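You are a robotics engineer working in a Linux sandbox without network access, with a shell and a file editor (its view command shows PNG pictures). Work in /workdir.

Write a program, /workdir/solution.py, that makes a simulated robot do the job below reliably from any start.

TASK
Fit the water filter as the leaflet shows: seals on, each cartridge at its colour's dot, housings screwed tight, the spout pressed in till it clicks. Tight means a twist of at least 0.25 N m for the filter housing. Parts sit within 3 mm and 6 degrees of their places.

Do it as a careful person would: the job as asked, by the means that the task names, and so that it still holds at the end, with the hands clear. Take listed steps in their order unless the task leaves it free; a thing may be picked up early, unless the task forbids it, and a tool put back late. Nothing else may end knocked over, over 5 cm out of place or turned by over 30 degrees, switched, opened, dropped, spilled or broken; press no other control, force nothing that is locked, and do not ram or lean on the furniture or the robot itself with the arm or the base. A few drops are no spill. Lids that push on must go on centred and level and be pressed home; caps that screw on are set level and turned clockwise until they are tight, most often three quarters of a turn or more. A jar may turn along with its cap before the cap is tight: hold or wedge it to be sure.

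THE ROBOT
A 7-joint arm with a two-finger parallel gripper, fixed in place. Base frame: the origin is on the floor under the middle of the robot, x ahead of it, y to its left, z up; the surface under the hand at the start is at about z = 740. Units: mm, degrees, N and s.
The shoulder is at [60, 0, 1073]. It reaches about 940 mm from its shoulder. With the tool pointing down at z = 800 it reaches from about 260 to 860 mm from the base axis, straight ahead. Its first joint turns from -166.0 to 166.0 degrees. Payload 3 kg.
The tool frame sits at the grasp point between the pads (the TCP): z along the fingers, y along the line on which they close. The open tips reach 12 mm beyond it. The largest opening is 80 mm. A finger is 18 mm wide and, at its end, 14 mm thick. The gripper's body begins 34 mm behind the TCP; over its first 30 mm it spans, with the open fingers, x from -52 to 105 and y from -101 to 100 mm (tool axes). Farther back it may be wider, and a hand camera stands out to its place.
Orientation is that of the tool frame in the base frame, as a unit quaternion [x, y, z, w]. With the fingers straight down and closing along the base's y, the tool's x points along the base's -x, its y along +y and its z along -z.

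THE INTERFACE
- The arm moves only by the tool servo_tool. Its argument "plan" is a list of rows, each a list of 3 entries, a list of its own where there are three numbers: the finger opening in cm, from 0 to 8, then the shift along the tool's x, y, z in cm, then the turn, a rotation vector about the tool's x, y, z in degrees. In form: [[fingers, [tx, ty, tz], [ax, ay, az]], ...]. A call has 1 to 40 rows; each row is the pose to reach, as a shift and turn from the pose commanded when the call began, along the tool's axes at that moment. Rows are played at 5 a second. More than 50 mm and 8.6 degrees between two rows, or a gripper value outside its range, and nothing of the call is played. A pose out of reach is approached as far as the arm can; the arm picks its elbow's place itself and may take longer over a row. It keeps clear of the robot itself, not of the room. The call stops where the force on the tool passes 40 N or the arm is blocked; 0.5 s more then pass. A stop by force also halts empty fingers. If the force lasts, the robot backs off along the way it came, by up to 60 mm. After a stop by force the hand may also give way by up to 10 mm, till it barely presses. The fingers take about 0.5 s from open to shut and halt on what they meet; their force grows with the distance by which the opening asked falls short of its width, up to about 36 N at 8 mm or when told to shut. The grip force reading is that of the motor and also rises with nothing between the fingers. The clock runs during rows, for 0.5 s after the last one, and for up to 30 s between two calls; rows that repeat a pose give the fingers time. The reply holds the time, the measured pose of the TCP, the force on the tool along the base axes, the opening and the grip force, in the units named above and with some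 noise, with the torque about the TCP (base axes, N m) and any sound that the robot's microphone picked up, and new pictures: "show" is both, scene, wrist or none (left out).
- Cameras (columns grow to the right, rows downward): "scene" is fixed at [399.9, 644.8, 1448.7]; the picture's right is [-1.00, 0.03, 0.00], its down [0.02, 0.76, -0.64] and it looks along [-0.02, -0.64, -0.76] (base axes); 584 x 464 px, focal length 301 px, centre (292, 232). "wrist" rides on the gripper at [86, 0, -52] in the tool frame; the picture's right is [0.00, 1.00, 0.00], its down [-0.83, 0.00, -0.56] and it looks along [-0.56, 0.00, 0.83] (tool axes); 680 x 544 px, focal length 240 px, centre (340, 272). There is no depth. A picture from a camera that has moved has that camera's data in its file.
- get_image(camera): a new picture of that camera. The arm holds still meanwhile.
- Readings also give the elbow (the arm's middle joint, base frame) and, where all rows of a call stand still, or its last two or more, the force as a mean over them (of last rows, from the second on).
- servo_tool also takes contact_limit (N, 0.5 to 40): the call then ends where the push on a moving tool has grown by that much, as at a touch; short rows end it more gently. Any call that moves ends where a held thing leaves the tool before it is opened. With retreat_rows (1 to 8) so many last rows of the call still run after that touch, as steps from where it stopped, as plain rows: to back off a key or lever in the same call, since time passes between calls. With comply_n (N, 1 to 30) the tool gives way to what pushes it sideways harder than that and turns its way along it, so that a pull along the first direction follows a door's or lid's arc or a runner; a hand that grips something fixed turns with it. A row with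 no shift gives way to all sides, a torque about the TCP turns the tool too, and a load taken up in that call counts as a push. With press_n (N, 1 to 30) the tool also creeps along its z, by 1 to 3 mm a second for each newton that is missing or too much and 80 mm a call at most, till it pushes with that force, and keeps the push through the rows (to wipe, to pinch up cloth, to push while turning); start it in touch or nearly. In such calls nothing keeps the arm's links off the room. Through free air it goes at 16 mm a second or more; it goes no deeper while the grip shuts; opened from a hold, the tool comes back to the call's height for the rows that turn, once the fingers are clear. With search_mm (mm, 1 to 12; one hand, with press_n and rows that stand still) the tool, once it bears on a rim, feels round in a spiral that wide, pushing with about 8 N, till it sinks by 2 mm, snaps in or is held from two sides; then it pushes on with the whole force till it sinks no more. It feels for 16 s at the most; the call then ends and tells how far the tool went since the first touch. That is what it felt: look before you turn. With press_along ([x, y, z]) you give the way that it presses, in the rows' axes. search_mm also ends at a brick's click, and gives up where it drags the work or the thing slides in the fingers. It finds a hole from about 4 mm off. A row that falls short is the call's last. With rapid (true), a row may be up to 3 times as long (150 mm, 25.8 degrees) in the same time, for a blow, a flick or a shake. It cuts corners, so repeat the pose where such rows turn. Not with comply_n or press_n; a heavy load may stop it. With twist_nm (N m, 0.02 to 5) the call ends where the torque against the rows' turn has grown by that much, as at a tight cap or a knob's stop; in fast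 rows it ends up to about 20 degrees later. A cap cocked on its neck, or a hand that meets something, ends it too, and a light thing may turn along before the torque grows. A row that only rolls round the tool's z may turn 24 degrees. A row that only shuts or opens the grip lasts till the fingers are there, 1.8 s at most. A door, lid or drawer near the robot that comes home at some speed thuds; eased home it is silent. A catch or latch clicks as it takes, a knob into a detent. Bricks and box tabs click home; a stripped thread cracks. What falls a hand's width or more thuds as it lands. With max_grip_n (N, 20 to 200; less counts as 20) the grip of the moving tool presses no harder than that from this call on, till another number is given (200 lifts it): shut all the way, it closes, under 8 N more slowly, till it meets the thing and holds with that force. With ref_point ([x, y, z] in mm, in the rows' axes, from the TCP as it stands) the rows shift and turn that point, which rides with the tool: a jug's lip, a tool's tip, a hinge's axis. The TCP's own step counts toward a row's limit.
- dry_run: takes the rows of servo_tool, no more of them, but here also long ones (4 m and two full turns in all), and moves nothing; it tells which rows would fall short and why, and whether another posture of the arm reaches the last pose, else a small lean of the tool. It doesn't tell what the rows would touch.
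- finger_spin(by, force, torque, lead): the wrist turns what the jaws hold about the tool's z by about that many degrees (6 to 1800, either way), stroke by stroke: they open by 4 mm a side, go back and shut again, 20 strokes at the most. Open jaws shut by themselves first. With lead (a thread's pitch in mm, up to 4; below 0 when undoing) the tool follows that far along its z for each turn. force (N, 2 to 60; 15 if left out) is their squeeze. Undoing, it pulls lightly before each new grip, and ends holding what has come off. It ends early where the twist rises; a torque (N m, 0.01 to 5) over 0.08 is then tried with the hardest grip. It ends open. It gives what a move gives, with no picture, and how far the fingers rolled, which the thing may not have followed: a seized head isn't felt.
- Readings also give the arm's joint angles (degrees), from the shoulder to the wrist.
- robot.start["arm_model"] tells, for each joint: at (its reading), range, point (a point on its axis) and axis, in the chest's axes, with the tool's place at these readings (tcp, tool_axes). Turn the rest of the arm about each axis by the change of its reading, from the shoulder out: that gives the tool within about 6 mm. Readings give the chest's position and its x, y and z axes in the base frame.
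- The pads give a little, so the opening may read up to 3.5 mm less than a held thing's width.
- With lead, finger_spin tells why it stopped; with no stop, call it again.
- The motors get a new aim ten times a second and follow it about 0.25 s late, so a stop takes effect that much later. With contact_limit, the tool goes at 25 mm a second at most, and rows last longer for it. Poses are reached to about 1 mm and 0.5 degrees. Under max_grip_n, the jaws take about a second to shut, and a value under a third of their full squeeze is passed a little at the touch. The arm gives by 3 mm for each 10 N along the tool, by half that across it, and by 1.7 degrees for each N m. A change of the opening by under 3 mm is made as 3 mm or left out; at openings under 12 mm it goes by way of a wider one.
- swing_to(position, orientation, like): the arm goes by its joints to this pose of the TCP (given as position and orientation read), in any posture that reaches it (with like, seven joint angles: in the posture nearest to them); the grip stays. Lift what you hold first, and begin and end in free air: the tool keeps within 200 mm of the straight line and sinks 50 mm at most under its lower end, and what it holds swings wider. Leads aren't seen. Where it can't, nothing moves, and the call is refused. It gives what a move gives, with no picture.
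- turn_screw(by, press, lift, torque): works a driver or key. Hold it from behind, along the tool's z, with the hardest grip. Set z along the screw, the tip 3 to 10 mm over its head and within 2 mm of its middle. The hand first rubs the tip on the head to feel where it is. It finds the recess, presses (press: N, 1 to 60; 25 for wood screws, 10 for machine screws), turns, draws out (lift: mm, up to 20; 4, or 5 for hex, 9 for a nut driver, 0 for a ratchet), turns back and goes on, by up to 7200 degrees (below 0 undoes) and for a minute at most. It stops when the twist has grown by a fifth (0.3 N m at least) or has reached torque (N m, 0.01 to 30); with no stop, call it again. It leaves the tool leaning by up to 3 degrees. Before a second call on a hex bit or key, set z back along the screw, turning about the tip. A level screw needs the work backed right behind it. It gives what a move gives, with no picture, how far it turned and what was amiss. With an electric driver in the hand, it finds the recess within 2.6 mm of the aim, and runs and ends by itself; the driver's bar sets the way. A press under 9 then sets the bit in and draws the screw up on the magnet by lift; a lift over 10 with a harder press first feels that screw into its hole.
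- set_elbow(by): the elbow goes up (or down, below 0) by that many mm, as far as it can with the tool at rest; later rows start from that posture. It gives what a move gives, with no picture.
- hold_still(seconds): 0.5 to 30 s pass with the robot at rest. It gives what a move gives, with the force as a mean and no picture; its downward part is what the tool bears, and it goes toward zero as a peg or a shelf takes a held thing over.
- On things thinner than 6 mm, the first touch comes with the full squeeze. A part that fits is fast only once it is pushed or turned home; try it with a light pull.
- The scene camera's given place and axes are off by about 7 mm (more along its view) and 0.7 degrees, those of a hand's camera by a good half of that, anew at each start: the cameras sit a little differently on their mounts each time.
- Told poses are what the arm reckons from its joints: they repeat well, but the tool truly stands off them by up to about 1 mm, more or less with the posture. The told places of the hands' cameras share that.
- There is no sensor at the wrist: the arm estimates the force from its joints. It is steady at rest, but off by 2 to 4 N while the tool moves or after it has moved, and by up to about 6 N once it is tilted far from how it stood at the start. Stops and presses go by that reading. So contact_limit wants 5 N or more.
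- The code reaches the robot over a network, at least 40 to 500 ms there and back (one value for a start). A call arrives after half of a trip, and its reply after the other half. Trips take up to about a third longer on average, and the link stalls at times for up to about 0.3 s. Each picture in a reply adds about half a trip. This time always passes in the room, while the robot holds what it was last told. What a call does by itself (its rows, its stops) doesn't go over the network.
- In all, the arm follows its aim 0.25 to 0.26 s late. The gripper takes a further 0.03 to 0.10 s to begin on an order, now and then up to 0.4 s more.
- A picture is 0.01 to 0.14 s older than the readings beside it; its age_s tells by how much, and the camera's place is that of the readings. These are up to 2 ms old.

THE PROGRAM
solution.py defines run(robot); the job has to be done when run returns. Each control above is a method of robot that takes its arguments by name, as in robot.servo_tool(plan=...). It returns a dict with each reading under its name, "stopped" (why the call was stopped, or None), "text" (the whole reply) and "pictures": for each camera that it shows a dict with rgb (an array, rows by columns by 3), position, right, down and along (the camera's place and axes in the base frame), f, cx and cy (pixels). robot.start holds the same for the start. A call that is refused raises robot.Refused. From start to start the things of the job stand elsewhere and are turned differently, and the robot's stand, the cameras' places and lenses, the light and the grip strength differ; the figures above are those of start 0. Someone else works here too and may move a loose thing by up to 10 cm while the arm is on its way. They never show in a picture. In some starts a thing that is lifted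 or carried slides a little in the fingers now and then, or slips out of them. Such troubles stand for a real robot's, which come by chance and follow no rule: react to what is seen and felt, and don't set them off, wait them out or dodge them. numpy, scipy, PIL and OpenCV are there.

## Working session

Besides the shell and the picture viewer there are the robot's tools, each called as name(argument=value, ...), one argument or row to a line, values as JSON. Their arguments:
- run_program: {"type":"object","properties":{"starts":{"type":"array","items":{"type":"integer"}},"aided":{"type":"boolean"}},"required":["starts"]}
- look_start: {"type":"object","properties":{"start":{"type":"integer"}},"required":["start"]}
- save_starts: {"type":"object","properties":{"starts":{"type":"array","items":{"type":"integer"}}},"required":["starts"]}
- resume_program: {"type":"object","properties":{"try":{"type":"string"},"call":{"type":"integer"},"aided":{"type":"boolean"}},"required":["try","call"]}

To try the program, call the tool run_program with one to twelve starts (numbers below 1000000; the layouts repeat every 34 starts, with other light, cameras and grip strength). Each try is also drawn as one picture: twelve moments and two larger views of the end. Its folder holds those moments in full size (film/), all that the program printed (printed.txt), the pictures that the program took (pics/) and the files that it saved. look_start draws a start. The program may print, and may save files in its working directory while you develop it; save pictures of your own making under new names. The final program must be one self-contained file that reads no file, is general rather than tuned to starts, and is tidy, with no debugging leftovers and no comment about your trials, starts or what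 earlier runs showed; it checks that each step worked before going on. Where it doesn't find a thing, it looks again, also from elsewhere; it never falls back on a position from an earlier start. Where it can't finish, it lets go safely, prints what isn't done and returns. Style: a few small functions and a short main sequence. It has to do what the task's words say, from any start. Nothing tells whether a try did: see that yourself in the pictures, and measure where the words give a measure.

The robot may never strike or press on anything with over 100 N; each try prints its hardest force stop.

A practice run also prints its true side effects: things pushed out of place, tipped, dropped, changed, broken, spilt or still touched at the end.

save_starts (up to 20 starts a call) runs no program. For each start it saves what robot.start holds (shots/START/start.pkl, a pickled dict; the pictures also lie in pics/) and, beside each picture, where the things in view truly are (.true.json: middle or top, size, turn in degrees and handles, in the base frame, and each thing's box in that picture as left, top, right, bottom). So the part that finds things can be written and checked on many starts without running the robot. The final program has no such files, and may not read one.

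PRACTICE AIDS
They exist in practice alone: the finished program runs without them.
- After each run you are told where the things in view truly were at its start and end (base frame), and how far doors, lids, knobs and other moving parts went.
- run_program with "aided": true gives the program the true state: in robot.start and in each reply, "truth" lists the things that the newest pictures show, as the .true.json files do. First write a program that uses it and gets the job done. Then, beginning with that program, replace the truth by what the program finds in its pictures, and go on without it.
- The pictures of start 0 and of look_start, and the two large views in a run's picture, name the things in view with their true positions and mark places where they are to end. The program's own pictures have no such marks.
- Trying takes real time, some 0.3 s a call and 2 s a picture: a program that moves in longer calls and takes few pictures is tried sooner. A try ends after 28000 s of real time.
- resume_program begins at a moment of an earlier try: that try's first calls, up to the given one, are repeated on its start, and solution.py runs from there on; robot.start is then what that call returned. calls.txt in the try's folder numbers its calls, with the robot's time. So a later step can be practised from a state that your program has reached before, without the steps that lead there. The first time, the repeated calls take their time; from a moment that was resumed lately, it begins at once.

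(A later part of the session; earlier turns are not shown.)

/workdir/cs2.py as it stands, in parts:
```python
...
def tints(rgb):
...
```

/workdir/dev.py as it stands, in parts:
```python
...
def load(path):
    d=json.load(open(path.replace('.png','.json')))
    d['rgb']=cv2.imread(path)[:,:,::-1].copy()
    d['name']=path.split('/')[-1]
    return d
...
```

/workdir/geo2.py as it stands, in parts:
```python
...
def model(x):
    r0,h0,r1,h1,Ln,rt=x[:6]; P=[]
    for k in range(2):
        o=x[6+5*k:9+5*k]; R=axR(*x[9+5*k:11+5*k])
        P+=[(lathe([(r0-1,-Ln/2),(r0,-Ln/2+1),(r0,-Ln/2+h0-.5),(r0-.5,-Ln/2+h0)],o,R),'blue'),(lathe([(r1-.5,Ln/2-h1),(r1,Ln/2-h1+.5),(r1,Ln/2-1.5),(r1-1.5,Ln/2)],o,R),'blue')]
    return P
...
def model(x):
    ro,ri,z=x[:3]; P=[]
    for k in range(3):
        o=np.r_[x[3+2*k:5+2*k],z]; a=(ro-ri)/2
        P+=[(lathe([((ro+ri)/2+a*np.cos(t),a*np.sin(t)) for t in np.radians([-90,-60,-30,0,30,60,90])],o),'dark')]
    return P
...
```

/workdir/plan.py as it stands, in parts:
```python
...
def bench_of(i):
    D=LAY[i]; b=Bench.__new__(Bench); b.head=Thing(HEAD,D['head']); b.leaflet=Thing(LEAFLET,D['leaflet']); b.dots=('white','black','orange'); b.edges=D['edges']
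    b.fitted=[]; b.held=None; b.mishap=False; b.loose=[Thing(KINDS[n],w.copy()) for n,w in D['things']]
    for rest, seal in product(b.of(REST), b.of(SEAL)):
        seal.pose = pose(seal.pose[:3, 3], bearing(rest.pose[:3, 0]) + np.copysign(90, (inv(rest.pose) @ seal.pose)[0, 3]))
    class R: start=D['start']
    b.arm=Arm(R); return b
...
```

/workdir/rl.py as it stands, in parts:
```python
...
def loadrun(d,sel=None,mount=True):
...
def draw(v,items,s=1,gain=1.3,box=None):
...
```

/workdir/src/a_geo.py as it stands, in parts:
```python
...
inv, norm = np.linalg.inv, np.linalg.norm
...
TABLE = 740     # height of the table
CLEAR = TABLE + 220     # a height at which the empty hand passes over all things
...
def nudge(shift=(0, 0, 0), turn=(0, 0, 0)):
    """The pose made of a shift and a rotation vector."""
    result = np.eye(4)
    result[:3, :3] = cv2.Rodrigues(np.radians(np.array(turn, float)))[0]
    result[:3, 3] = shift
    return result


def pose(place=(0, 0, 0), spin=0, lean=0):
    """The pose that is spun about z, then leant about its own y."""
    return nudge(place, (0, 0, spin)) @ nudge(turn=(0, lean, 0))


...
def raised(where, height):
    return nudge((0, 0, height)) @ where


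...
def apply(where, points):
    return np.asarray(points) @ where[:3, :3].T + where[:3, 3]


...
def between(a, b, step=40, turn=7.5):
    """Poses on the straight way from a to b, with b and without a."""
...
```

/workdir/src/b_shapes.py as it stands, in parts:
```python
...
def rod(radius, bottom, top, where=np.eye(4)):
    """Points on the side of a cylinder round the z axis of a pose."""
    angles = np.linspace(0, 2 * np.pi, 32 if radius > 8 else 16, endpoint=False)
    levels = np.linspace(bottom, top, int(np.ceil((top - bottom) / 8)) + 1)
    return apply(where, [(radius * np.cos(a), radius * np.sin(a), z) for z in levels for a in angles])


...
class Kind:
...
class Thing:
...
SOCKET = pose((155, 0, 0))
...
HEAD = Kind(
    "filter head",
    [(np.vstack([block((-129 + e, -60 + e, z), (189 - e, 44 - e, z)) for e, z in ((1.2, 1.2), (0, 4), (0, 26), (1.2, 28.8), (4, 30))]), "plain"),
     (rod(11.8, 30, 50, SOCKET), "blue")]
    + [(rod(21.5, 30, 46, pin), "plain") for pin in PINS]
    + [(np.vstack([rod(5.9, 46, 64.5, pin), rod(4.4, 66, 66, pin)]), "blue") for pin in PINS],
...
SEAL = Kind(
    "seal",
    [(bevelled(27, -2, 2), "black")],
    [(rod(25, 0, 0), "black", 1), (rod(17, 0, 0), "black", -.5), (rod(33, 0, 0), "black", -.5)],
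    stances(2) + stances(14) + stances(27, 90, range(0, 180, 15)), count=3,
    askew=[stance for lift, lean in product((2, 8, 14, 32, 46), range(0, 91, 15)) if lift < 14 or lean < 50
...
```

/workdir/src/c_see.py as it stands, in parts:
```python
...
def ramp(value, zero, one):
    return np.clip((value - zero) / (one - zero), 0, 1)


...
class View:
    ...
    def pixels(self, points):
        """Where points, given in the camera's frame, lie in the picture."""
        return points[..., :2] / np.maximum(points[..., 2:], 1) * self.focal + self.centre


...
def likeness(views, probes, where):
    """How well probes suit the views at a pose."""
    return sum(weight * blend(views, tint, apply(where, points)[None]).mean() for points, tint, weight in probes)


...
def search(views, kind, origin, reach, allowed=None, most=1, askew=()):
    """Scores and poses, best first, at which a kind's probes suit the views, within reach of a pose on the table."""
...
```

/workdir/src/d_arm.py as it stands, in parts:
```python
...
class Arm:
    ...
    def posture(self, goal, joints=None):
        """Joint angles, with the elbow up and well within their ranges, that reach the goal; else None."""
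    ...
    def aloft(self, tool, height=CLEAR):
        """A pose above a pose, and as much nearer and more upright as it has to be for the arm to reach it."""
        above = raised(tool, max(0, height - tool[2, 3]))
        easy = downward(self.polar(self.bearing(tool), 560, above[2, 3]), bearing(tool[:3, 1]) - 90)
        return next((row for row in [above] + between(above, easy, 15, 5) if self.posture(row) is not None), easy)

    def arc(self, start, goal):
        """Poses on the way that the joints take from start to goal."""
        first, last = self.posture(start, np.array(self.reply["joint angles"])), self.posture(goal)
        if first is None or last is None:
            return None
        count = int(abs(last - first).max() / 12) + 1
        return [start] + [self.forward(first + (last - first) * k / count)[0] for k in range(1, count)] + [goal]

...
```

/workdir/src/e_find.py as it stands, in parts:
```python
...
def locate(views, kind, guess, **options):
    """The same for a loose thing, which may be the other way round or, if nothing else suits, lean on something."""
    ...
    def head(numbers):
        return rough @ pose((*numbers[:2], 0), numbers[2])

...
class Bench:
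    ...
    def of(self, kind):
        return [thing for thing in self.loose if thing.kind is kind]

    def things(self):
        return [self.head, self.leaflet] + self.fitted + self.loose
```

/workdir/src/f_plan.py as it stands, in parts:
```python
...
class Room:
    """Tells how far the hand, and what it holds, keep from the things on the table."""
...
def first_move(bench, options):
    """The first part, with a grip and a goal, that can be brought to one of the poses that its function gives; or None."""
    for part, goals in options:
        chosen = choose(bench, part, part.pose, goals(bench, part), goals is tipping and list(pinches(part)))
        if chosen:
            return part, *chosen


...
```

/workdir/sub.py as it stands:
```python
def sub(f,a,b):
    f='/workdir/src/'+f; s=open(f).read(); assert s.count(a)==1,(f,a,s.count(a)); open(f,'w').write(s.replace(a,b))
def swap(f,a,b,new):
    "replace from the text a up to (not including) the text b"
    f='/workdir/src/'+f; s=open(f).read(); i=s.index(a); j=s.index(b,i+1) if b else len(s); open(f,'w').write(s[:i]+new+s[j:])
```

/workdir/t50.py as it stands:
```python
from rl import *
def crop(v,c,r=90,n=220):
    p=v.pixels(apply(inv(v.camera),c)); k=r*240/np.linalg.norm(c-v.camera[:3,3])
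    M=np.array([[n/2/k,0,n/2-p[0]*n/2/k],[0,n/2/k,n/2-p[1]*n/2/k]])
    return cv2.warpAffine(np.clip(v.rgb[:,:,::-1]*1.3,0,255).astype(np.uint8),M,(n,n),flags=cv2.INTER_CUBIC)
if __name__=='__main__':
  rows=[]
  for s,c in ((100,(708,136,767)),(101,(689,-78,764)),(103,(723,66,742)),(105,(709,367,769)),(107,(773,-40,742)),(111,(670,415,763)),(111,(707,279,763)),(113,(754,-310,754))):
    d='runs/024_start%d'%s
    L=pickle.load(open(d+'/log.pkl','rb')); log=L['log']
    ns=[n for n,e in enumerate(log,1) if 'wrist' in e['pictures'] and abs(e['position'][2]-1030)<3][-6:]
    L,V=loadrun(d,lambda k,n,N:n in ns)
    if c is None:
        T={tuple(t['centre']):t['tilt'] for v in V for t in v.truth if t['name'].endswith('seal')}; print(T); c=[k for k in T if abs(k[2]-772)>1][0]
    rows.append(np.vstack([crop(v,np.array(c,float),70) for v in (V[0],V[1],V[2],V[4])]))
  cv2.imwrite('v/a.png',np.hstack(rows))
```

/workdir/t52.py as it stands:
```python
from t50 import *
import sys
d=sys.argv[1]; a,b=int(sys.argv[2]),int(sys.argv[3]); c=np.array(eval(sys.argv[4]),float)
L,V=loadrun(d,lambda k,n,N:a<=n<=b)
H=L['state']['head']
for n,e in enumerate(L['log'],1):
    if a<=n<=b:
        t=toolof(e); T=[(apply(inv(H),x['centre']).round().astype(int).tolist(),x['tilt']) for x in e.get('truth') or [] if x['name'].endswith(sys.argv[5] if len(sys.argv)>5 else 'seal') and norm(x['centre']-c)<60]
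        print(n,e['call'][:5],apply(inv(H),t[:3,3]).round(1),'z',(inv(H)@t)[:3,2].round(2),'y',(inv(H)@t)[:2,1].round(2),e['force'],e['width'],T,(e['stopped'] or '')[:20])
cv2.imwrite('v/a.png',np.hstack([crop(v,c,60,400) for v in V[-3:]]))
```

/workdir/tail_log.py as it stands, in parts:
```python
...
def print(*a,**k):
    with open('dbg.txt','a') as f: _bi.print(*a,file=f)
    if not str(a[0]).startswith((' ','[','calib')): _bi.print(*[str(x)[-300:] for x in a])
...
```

View /workdir/v/a.png

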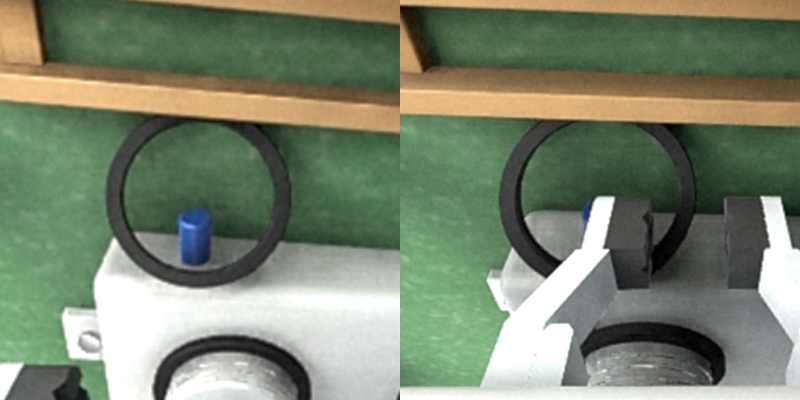

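```bash
cd /workdir; grep choose runs/025_start5/dbg.txt | head -8;  python t52.py runs/025_start5 84 94 "(820,104,754)" | tail -8;  python t52.py runs/025_start5 138 147 "(820,104,754)" | tail -7
```

```text
   choose sea 0 0/0/41 0/0/43
   choose sea 1 0/0/24 0/0/28
   choose sea 1 0/0/24 0/0/20
   choose sea 1 0/0/24 0/0/35
   choose sea 1 0/0/24 0/0/28
   choose sea 46 0/0/46 0/0/43
   choose sea 0 0/0/31 0/0/35
   choose sea 50 15/3/175 0/0/170
87 servo [-84.1 120.9  69.7] z [ 0.01  0.   -1.  ] y [-0.84 -0.55] [0.1, -0.3, -0.4] 20.6 [([-63, 136, 14], 0)] 
88 servo [-83.2 120.3  69.7] z [-0. -0. -1.] y [-0.84 -0.55] [0.4, -0.1, -0.4] 20.6 [([-63, 136, 14], 0)] 
89 servo [-84.6 121.1  27.5] z [-0.01  0.01 -1.  ] y [-0.84 -0.55] [2.2, -0.5, 4.5] 20.2 [([-63, 135, 15], 1)] 
90 servo [-84.6 121.3  27.6] z [-0.  0. -1.] y [-0.84 -0.55] [0.8, 0.9, 9.9] 20.6 [([-63, 135, 14], 1)] 
91 servo [-84.5 121.   27.5] z [-0.  0. -1.] y [-0.84 -0.55] [1.2, 0.6, 13.4] 20.6 [([-63, 135, 14], 1)] 
92 servo [-84.3 121.1  27.3] z [-0.01  0.01 -1.  ] y [-0.84 -0.55] [0.3, 2.1, 17.7] 20.7 [([-63, 135, 14], 1)] 
93 servo [-85.3 120.4  27.6] z [ 0. -0. -1.] y [-0.83 -0.55] [-2.4, 1.7, 18.6] 0.0 [([-66, 134, 14], 0)] 
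94 servo [-85.2 120.5  27.6] z [ 0.  0. -1.] y [-0.83 -0.55] [-2.1, 1.6, 18.5] 0.0 [([-66, 134, 14], 0)] 
141 servo [-87.4 118.5  69.8] z [-0. -0. -1.] y [-0.83 -0.56] [0.0, 0.7, -0.9] 19.9 [([-66, 134, 14], 0)] 
142 servo [-87.2 118.   69.4] z [ 0.  0. -1.] y [-0.84 -0.55] [0.2, 0.8, -0.9] 19.9 [([-66, 134, 14], 0)] 
143 servo [-87.8 118.6  27.5] z [-0. -0. -1.] y [-0.83 -0.56] [0.6, -0.5, 0.5] 19.9 [([-66, 134, 14], 0)] stopped in row 10: t
144 servo [-87.5 117.9  27.5] z [-0.  0. -1.] y [-0.83 -0.56] [-0.3, -0.6, 1.9] 0.0 [([-120, 117, 14], 0), ([-69, 135, 14], 0)] 
145 servo [-87.5 117.9  27.5] z [-0.  0. -1.] y [-0.83 -0.56] [-0.2, -0.6, 1.9] 0.0 [([-120, 117, 14], 0), ([-69, 135, 14], 0)] 
146 servo [-87.5 117.9  27.5] z [-0.  0. -1.] y [-0.83 -0.56] [-0.1, -0.6, 1.8] 0.0 [([-120, 117, 14], 0), ([-69, 135, 14], 0)] 
147 servo [-87.4 117.8  27.6] z [-0.  0. -1.] y [-0.83 -0.56] [0.0, -1.2, 0.0] 16.0 [([-68, 136, 14], 0)] 
```

View /workdir/v/a.png

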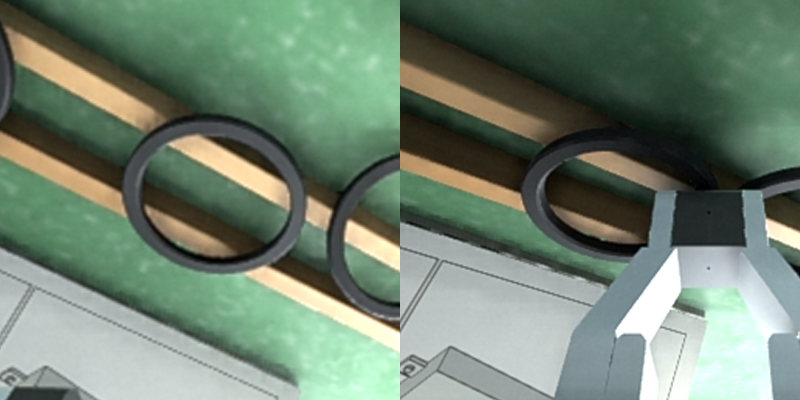

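```bash
cd /workdir; cat plan.py; grep -n "choose" runs/025_start1/dbg.txt | head; python t52.py runs/025_start1 163 175 "(711,199,753)" | cut -c1-150; python - <<'E'
import pickle
L=pickle.load(open('/workdir/runs/025_start1/log.pkl','rb'))['log']
for n in (166,170,171): print(L[n-1]['joint angles'])
E
```

```text
"""dev: dry planning on all layouts.  plan.py steps [starts]"""
from rl import *
import io,contextlib
from functools import partial
LAY=pickle.load(open('lay.pkl','rb')); KINDS={k.name:k for k in (REST,STAND,SEAL,HOUSING,SPOUT,*CARTRIDGES.values())}
def bench_of(i):
    D=LAY[i]; b=Bench.__new__(Bench); b.head=Thing(HEAD,D['head']); b.leaflet=Thing(LEAFLET,D['leaflet']); b.dots=('white','black','orange'); b.edges=D['edges']
    b.fitted=[]; b.held=None; b.mishap=False; b.loose=[Thing(KINDS[n],w.copy()) for n,w in D['things']]
    for rest, seal in product(b.of(REST), b.of(SEAL)):
        seal.pose = pose(seal.pose[:3, 3], bearing(rest.pose[:3, 0]) + np.copysign(90, (inv(rest.pose) @ seal.pose)[0, 3]))
    class R: start=D['start']
    b.arm=Arm(R); return b
import re
def dry(i,which):
    b=bench_of(i); t0=time.time(); out=['%d'%i]; G=globals(); f=io.StringIO()
    def take_(bench,part,grip):
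        choose(bench,part,part.pose,[GOAL[0]]) if 0 else 0
        out.append(f.getvalue().splitlines()[-1].split('choose ')[1]); bench.loose.remove(part)
    def push_(bench,parts):
        ways=[(w,part) for part in parts if not is_upright(part.pose) for w in pushes(bench,part)]
        if ways:
            (c,a,z),part=min(ways,key=lambda w:w[0][0]); part.pose=nudge((z-a)[:3,3]*60/66)@part.pose
            out.append('PUSH %d h%d t%d'%(c,a[2,3]-TABLE,180-lean_of(a)))
        return bool(ways)
    B=bring.__globals__; B.update(take=take_,lower=lambda *a:0,release=lambda *a:0,push_clear=push_)
    with contextlib.redirect_stdout(f):
      for k,st in enumerate(steps(b)):
        todo=[(kk,s) for p,kk,s in st]; n=0
        while todo and n<5:
            n+=1; kind,seat=todo.pop(0)
            if str(k) not in which: b.loose.remove(b.of(kind)[0]); b.fitted.append(Thing(kind,seat)); continue
            goals=[seat] if kind is SPOUT else spun(raised(seat,{SEAL:17,HOUSING:6}.get(kind,0)))
            try:
                if k==1 and n==1: bring(b,HOUSING)
                bring(b,kind,goals); b.fitted.append(Thing(kind,seat))
            except Trouble as t: out.append('!!'+str(t)[:16]); todo.append((kind,seat))
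    return re.sub(r' \d+/\d+/\d+ \d+/\d+/\d+','',' |'.join(out))+' %.0fs'%(time.time()-t0)
if __name__=='__main__':
    from multiprocessing import Pool
    ids=[int(a) for a in sys.argv[2:]] or range(34)
    with Pool(2) as p:
        for o in p.imap(partial(dry,which=sys.argv[1]),ids): print(o,flush=True)
5:   choose sea 2 0/0/329 0/0/334
15:   choose sea 1 0/0/16 0/0/22
24:   choose sea 1 0/0/22 0/0/31
34:   choose sea 15 0/0/195 0/0/199
46:   choose sea 20 0/0/169 0/0/173
63:   choose sea 0 0/0/46 0/0/41
163 servo [-85.   92.6  65.6] z [-0.07 -0.08 -0.99] y [0.79 0.61] [0.7, -0.3, 0.0] 39.9 [([-106, 74, 13], 24)] 
164 servo [-84.4  92.7  66.4] z [-0.07 -0.08 -0.99] y [0.79 0.6 ] [0.0, -1.0, -1.1] 19.9 [([-106, 74, 13], 24)] 
165 servo [-87.3  90.6  21.6] z [-0.07 -0.08 -0.99] y [0.79 0.6 ] [1.8, -0.7, 1.7] 19.9 [([-106, 74, 13], 24)] 
166 servo [-86.9  88.8  20.7] z [-0.07 -0.08 -0.99] y [0.79 0.6 ] [2.4, -1.6, 2.1] 19.9 [([-106, 74, 13], 24)] 
167 servo [-87.8  89.7  21.5] z [-0.07 -0.09 -0.99] y [0.79 0.61] [0.6, -2.2, 1.2] 19.9 [([-106, 74, 13], 24)] 
168 servo [-88.1  89.8  21.8] z [-0.06 -0.07 -1.  ] y [0.79 0.6 ] [1.0, -1.8, 1.1] 19.9 [([-106, 74, 13], 24)] 
169 servo [-88.1  89.7  21.7] z [-0.06 -0.07 -1.  ] y [0.79 0.6 ] [1.0, -1.8, 1.1] 3.4 [([-104, 71, 14], 27)] 
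170 servo [-87.5  88.8  69.5] z [-0.06 -0.08 -0.99] y [0.79 0.6 ] [-0.5, 1.0, 0.3] 3.4 [([-104, 71, 62], 27)] 
171 servo [-87.5  89.7  69.8] z [-0.06 -0.07 -1.  ] y [0.79 0.6 ] [-0.1, 1.3, 0.4] 3.4 [([-104, 71, 62], 27)] 
172 servo [-87.5  89.6  69.8] z [-0.06 -0.07 -1.  ] y [0.79 0.6 ] [-0.2, 1.3, 0.3] 3.4 [([-104, 71, 62], 27)] 
173 servo [-87.7  89.1  89.7] z [-0.06 -0.07 -1.  ] y [0.79 0.6 ] [0.9, -0.2, 0.4] 3.4 [] 
174 servo [-87.5  89.9  20.8] z [-0.06 -0.07 -1.  ] y [0.79 0.6 ] [-0.6, -1.1, 1.7] 3.5 [([-103, 72, 14], 27)] stopped in row 9: th
175 servo [-87.6  89.9  20.8] z [-0.06 -0.07 -1.  ] y [0.79 0.6 ] [-0.1, -0.7, 0.8] 19.5 [([-103, 71, 13], 24)] 
[5.6, 52.0, 10.3, 87.2, -4.9, 44.8, -201.6]
[4.7, 46.5, 11.4, 89.2, -4.9, 48.4, -201.1]
[4.7, 46.6, 11.4, 89.0, -4.9, 48.4, -201.1]
```

```bash
cd /workdir; export OMP_NUM_THREADS=1 OPENBLAS_NUM_THREADS=1; cat > t53.py <<'E'
from plan import *
L=pickle.load(open('/workdir/runs/025_start1/log.pkl','rb')); log=L['log']
b=bench_of(1); s=b.of(SEAL)[0]; b.loose=[t for t in b.loose if t.kind is not SEAL]+[s]
print(b.arm.model['range'])
for spin in (60,75,90,105,120):
  s.pose=b.head.pose@pose((-107,72,10),spin,23)
  m=first_move(b,[(s,tipping)]); part,grip,goal=m
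  arm=b.arm; start=raised(s.pose@grip,48); arm.tool=start; arm.reply=dict(arm.reply); arm.reply['joint angles']=arm.posture(start)
  g=raised(goal,48)@grip; held=Thing(SEAL,inv(grip)); room=Room([t for t in b.things() if t is not s],4)
  print(spin,g[:3,3],arm.posture(start),arm.posture(g))
  for height in range(TABLE, CLEAR + 100, 45):
    way = arm.arc(arm.aloft(arm.tool, height), arm.aloft(g, height))
    print(height, way and round(min(room(row, held) for a, c in zip(way, way[1:]) for row in between(a, c, 15, 5))),end='; ')
  print()
E
timeout 550 python t53.py
```

```text
[[-164.  164.]
 [ -99.   99.]
 [-164.  164.]
 [   6.  174.]
 [-164.  164.]
 [ -33.  179.]
 [-209.  119.]]
   choose sea 29 0/0/167 0/0/172
60 [384.79 473.58 811.38] [  14.94   42.29   -0.     97.61    0.     40.1  -167.15] [  55.55   28.64   -0.    121.58    0.     29.78 -171.53]
740 0; 785 0; 830 2; 875 48; 920 50; 965 50; 1010 50; 1055 50; 
   choose sea 26 0/0/166 0/0/171
75 [385.3  473.58 813.74] [  14.9    42.06   -0.     97.61    0.     40.33 -166.32] [  55.5    28.37   -0.    121.58    0.     30.06 -170.71]
740 0; 785 0; 830 0; 875 45; 920 50; 965 50; 1010 50; 1055 50; 
   choose sea 24 0/0/165 0/0/169
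90 [385.75 473.83 816.27] [  14.88   41.84   -0.     97.55    0.     40.61 -165.11] [  55.48   28.1    -0.    121.53    0.     30.37 -169.5 ]
740 0; 785 0; 830 0; 875 43; 920 50; 965 50; 1010 50; 1055 50; 
   choose sea 22 0/0/196 0/0/162
105 [405.08 403.35 813.74] [  14.88   44.01   -0.     93.96    0.     42.04 -196.34] [  49.44   23.36    0.    130.78    0.     25.86 -161.77]
740 0; 785 0; 830 0; 875 47; 920 50; 965 50; 1010 50; 1055 50; 
   choose sea 15 0/0/195 0/0/199
120 [392.22 485.04 816.27] [  14.88   43.81   -0.     93.88    0.     42.31 -195.11] [  55.34   29.65    0.23  118.68   -0.22   31.67 -199.  ]
740 0; 785 0; 830 3; 875 45; 920 50; 965 50; 1010 50; 1055 50; 
```

```bash
cd /workdir; cat > t54.py <<'E'
from t50 import *
L,V=loadrun('runs/025_start0',lambda k,n,N:k<14)
H=L['state']['head']
STUB=Kind('x',[(rod(4.5,0,18,pose((-100,44,15),90,90)),'blue')],[],[])
ims=[]
for v in V:
    c=apply(H,(-100,52,15)); p=v.pixels(apply(inv(v.camera),c)); rel=apply(inv(H),v.camera[:3,3])
    if 40<p[0]<640 and 40<p[1]<500 and rel[1]>30:
        print(rel); x,y=int(p[0]),int(p[1]); ims.append(draw(v,[(STUB,H)],4,box=(x-35,y-35,x+35,y+35)))
cv2.imwrite('v/a.png',np.hstack(ims[:5]))
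E
python t54.py
```

```text
[-25.63  86.09 209.98]
[ 64.27  85.92 250.58]
[-47.31 153.92 365.42]
[402.   161.38 365.11]
```

View /workdir/v/a.png

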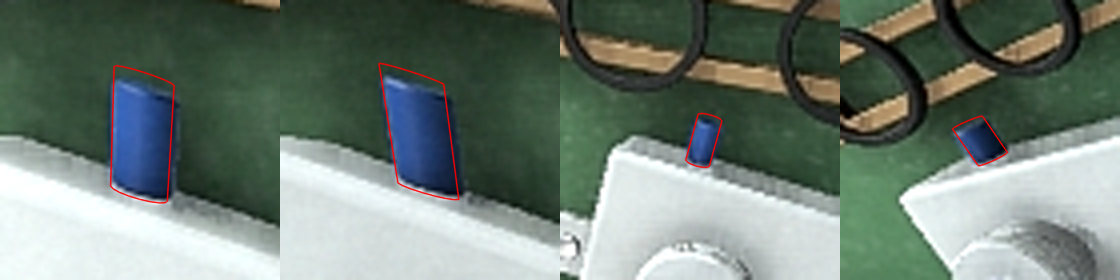

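```bash
cd /workdir; python - <<'E'
from sub import *
sub('b_shapes.py','''     (rod(11.8, 30, 50, SOCKET), "blue")]''','''     (rod(5, 0, 16, pose((-99.5, 44, 15), 90, 90)), "plain"), (rod(11.8, 30, 50, SOCKET), "blue")]''')
E
cat > t54.py <<'E'
from t50 import *
L,V=loadrun('runs/025_start0',lambda k,n,N:k in (3,4))
H=L['state']['head']
cv2.imwrite('v/a.png',np.hstack([draw(v,[(HEAD,H)],1) for v in V]))
E
python t54.py
```

```text
(no output)
```

View /workdir/v/a.png

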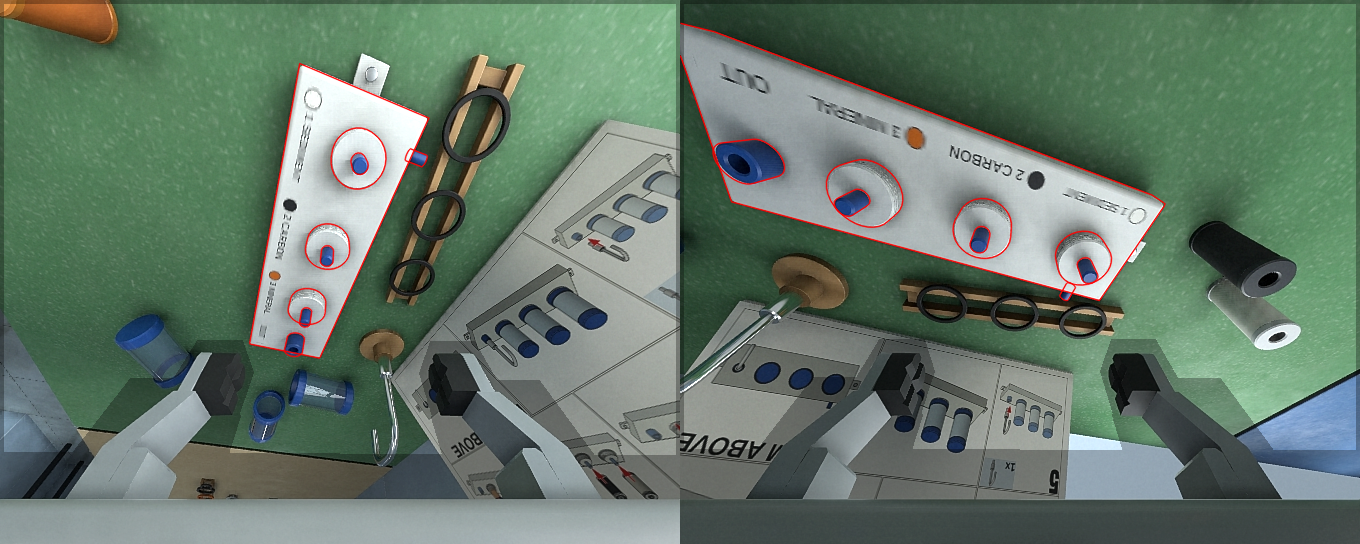

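```bash
cd /workdir; export OMP_NUM_THREADS=1 OPENBLAS_NUM_THREADS=1; python - <<'E'
from sub import *
sub('b_shapes.py','rod(5, 0, 16, pose((-99.5, 44, 15), 90, 90))','rod(5, 0, 19, pose((-99.5, 44, 15), 90, 90))')
E
cat > t55.py <<'E'
from t50 import *
L=pickle.load(open('runs/025_start1/log.pkl','rb')); log=L['log']
ns=[n for n,e in enumerate(log,1) if 'wrist' in e['pictures'] and abs(e['position'][2]-1030)<3 and 268<n<307][:6]
print(ns)
L,V=loadrun('runs/025_start1',lambda k,n,N:n in ns)
H=L['state']['head']; c=np.array([364,486,742.])
for v in V: print(v.pixels(apply(inv(v.camera),c)))
for s,g in search(V,SEAL,H,640,None,12):
    w,sup=locate(V,SEAL,g); print(round(s,2),g[:3,3],w[:3,3],round(sup,2))
print(likeness(V,SEAL.probes,nudge(c)))
cv2.imwrite('v/a.png',np.hstack([crop(v,c,70) for v in V]))
E
timeout 550 python t55.py
```

```text
[276, 278, 280, 282, 284, 286]
[310.56 327.1 ]
[164.65 374.  ]
[ 85.52 477.65]
[1021.06 -142.16]
[565.4  195.08]
[395.79 249.99]
0.2 [213.33 202.76 767.  ] [216.38 206.99 767.  ] 0.13
0.2 [305.69  -1.08 767.  ] [305.69  -1.08 767.  ] 0.0
0.2 [221.66  18.77 767.  ] [224.13  28.03 767.  ] 0.07
0.2 [ 370.55 -488.97  767.  ] [ 371.59 -487.38  767.  ] 0.1
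0.19 [113.21 274.58 767.  ] [108.53 273.11 767.  ] 0.13
0.19 [293.48 118.9  767.  ] [293.48 118.9  767.  ] 0.0
0.19 [305.75 -37.08 767.  ] [305.75 -37.08 767.  ] 0.0
0.19 [217.55  78.77 767.  ] [220.35  78.71 767.  ] 0.07
0.19 [217.71 -13.23 767.  ] [217.6  -12.64 767.  ] 0.03
0.19 [ 894.55 -488.05  767.  ] [ 895.57 -485.    767.  ] 0.06
0.19 [ 470.55 -488.79  767.  ] [ 471.29 -486.87  767.  ] 0.04
0.18 [ 922.55 -492.    767.  ] [ 911.61 -492.15  767.  ] 0.06
0.15885648
```

View /workdir/v/a.png

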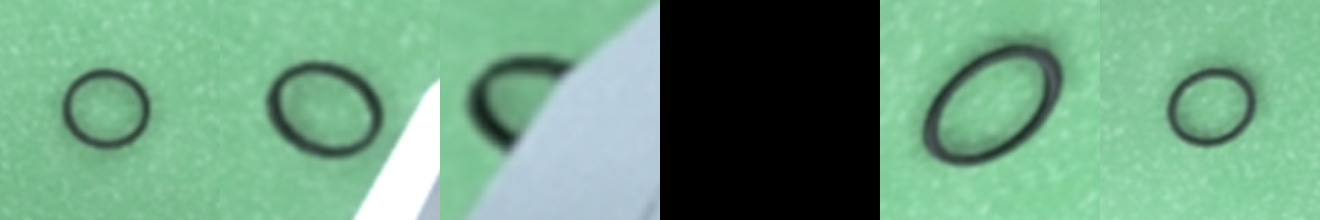

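```bash
cd /workdir; export OMP_NUM_THREADS=1 OPENBLAS_NUM_THREADS=1; cat > t56.py <<'E'
from t50 import *
def dark(rgb,k=21,a=.7,b=.45):
    g=cv2.GaussianBlur(rgb.max(2),(0,0),.6)+3
    return ramp(g/cv2.morphologyEx(g,cv2.MORPH_CLOSE,np.ones((k,k))),a,b)
if __name__=='__main__':
  rows=[]
  for d,ns in (('runs/025_start1',(276,)),('runs/025_start5',(60,61,62,63,64,65)),('runs/025_start3',(196,197))):
    L,V=loadrun(d,lambda k,n,N:n in ns); v=V[-1]
    rows.append(np.hstack([np.clip(v.rgb[:,:,::-1]*1.3,0,255)[40:440]]+[np.repeat(255*x[40:440,:,None],3,2) for x in (v.tints['black'],dark(v.rgb))]))
  cv2.imwrite('v/a.png',cv2.resize(np.vstack(rows),None,fx=.7,fy=.7,interpolation=cv2.INTER_AREA))
E
timeout 550 python t56.py
```

```text
[ WARN:0@0.505] global loadsave.cpp:1063 imwrite_ Unsupported depth image for selected encoder is fallbacked to CV_8U.
```

View /workdir/v/a.png

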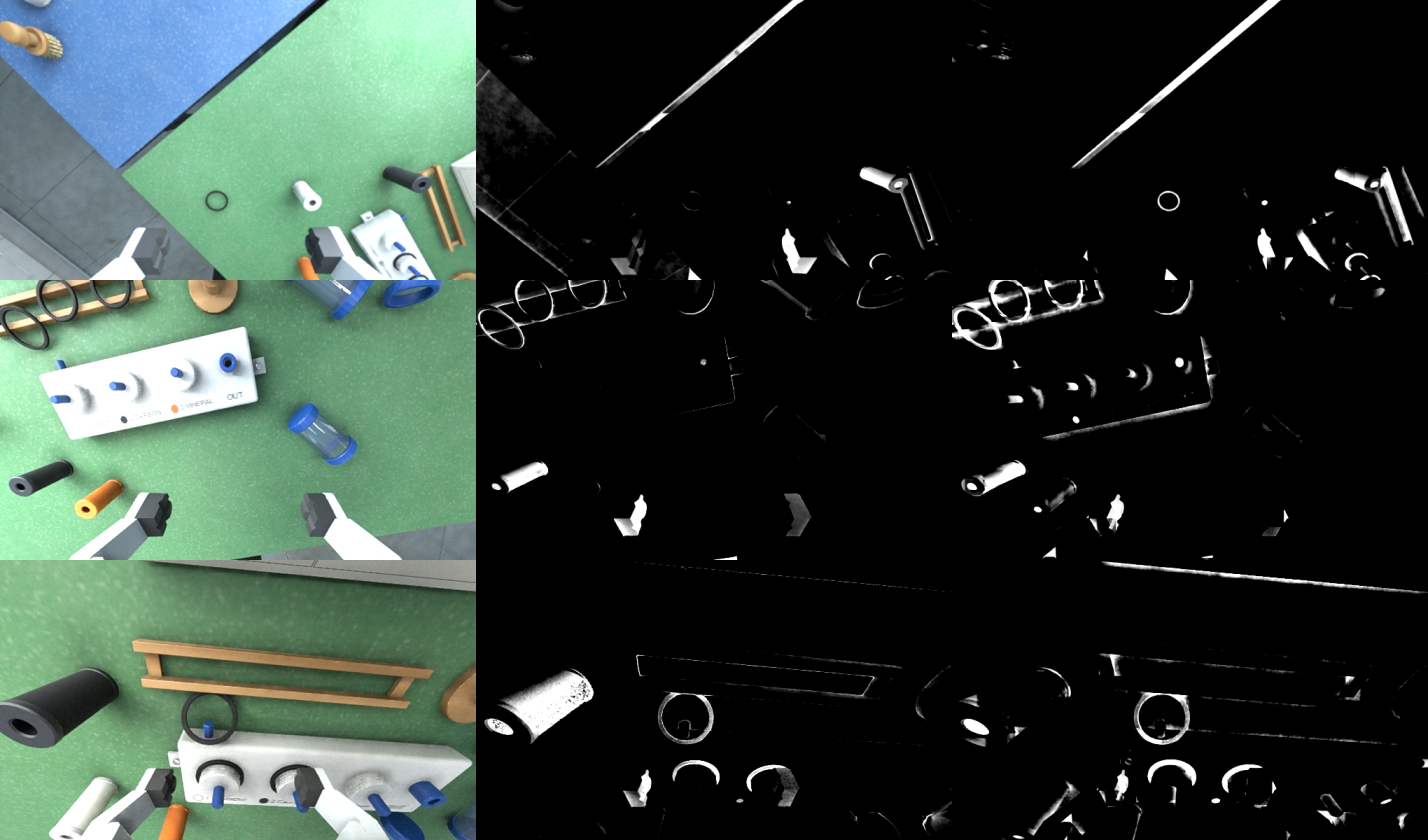

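```bash
cd /workdir; export OMP_NUM_THREADS=1 OPENBLAS_NUM_THREADS=1; cat > t57.py <<'E'
from t56 import *
from multiprocessing import Pool
MODES={'old':lambda v,b:b,'k7':lambda v,b:np.maximum(b,dark(v.rgb,7,.8,.55)),'k9':lambda v,b:np.maximum(b,dark(v.rgb,9,.75,.5)),'k11':lambda v,b:np.maximum(b,dark(v.rgb,11,.7,.45))}
def one(d):
    L=pickle.load(open(d+'/log.pkl','rb')); log=L['log']
    ns=[n for n,e in enumerate(log,1) if 'wrist' in e['pictures'] and abs(e['position'][2]-1030)<3]
    out={m:[] for m in MODES}
    # sweeps: six in a row, two calls apart
    sw=[ns[i:i+6] for i in range(len(ns)-5) if ns[i+5]-ns[i]==10][:4]
    for s in sw:
        L,V=loadrun(d,lambda k,n,N:n in s); H=L['state']['head']
        T={tuple(t['centre']):t['tilt'] for v in V for t in v.truth if t['name'].endswith('seal') and (t['tilt']<3 or t['tilt']>177) and t['centre'][2]<760}
        if not T: continue
        B=[v.tints['black'] for v in V]
        for m,f in MODES.items():
            for v,b in zip(V,B): v.tints['black']=f(v,b)
            C=[(sc,*locate(V,SEAL,g)) for sc,g in search(V,SEAL,H@nudge((0,0,0)),560,lambda p:(abs(apply(inv(H), p)[..., :2] - (30, -8)) > (165, 58)).any(-1)&(apply(inv(H),p)[...,1]<200)&(apply(inv(H),p)[...,1]>-330),6)]
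            good=[max([sc*su for sc,w,su in C if norm(w[:3,3]-c)<6],default=0) for c in T]
            alls=[t['centre'] for v in V for t in v.truth if t['name'].endswith('seal')]
            bad=max([sc*su for sc,w,su in C if su>.35 and min(norm(w[:3,3]-c) for c in alls)>30],default=0)
            out[m].append((good,bad))
    return d,out
if __name__=='__main__':
    with Pool(2) as p: R=p.map(one,sorted(glob.glob('runs/025*'))+sorted(glob.glob('runs/024*'))[:4])
    for m in MODES:
        g=np.array([x for d,o in R for gs,b in o[m] for x in gs]); b=np.array([b for d,o in R for gs,b in o[m]])
        print(m,len(g),'good',np.sort(g)[:8],np.median(g).round(2),'bad',np.sort(b)[-4:])
E
timeout 570 python t57.py
```

```text
old 78 good [0.   0.   0.16 0.17 0.17 0.18 0.19 0.19] 0.27 bad [0.   0.   0.   0.06]
k7 78 good [0.26 0.28 0.28 0.3  0.31 0.31 0.34 0.36] 0.46 bad [0.   0.   0.   0.07]
k9 78 good [0.26 0.29 0.29 0.3  0.3  0.3  0.34 0.35] 0.45 bad [0.   0.   0.07 0.07]
k11 78 good [0.27 0.28 0.28 0.29 0.31 0.32 0.33 0.34] 0.43 bad [0.   0.06 0.07 0.14]
```

```bash
cd /workdir; grep -v "choose\|carry at\|spout in stand" runs/025_start5/dbg.txt | sed -e "s/'hou.*//" | cut -c1-150 | tail -19; grep -v "choose\|carry at\|spout in stand" runs/025_start2/dbg.txt | sed -e "s/'hou.*//" | cut -c1-150 | grep -B3 -A3 "40 N"; python t52.py runs/025_start5 462 468 "(689,41,781)" | tail -3
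```

```text
   pressed [ 1.27 -1.61 -0.2 ] T[ 3. -2.  0.] tilt 0/0
   inspect seal [ 0.94 -0.91 -0.31] 2.3 0.68 T[ 3. -2.  0.] tilt 0/0
[382] seal
   inspect seal [0.32 0.07 3.01] 6.3 0.29 T[ 2.9 83.   0. ] tilt 0/0
   support 0.95
   take seal [796.54 161.31 748.47] moved [ 1.39 -0.29  0.  ] T[ 1.5 -0.3  1.5] tilt 18/15
   DROPPED [((0, 2, 41), 20), ((26, 91, 2), 0), ((-82, 2, 32), 0)]
A try failed: dropped
   loose [('sea', -57, 142, 0, 0), ('spo', 155, 110, 0, 0), ('sea', 25, 89, 2, 0), (
[437] seal
   inspect seal [-0.02  0.83  2.79] 6.2 0.3 T[ 2.8 85.   9. ] tilt 20/0
   support 0.98
   take seal [776.37  16.05 742.  ] moved [ 1.46 -0.06  0.  ] T[ 1.6 -1.1  0. ] tilt 0/0
   lowered [-0.02 -0.15 -1.9 ] [-1.6, 0.0, 4.1] T[ 1.8  0.1 -0.1] tilt 0/0
   inspect seal [ 0.22  0.08 -0.48] 2.9 0.78 T[ 1.8 -1.   0. ] tilt 0/0
[463] seal
   inspect seal [0.4  0.13 8.53] 15.6 0.52 T[ 2.9 -0.   9. ] tilt 20/0
A try failed: no seal was found
FAILED too many tries failed
   pushed [-0.53  0.58 14.1 ] 
   pressed [-4.83 -2.22 11.7 ] 
   inspect seal [-0.62 -0.37  8.37] 17.6 1.0 
   #201 servo_tool [ 632.2 -269.8  800.7] 47.3 stopped in row 3: the force on the tool passed its limit at 40 N (the readings are from af 
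   pushed [ 0.87  0.88 14.7 ] 
   #202 servo_tool [ 633.3 -269.8  787. ] 47.3 stopped in row 7: the force on the tool passed its limit at 40 N (the readings are from af 
   pressed [1.97 0.88 1.  ] 
   inspect seal [ 0.59 -0.04  0.14] 2.6 0.82 
all done; drops 2
466 servo [ -0.1   0.2 141.6] z [ 0.  0. -1.] y [-0.66 -0.75] [1.3, 0.9, 0.1] 80.1 [([0, 3, 41], 20)] 
467 servo [  0.4  -0.1 141.4] z [-0.  0. -1.] y [-0.66 -0.75] [-0.1, 0.0, -0.4] 80.1 [([0, 3, 41], 20)] 
468 servo [  0.4  -0.1 141.4] z [-0.  0. -1.] y [-0.66 -0.75] [-0.1, 0.0, -0.4] 80.1 [([0, 3, 41], 20)] 
```

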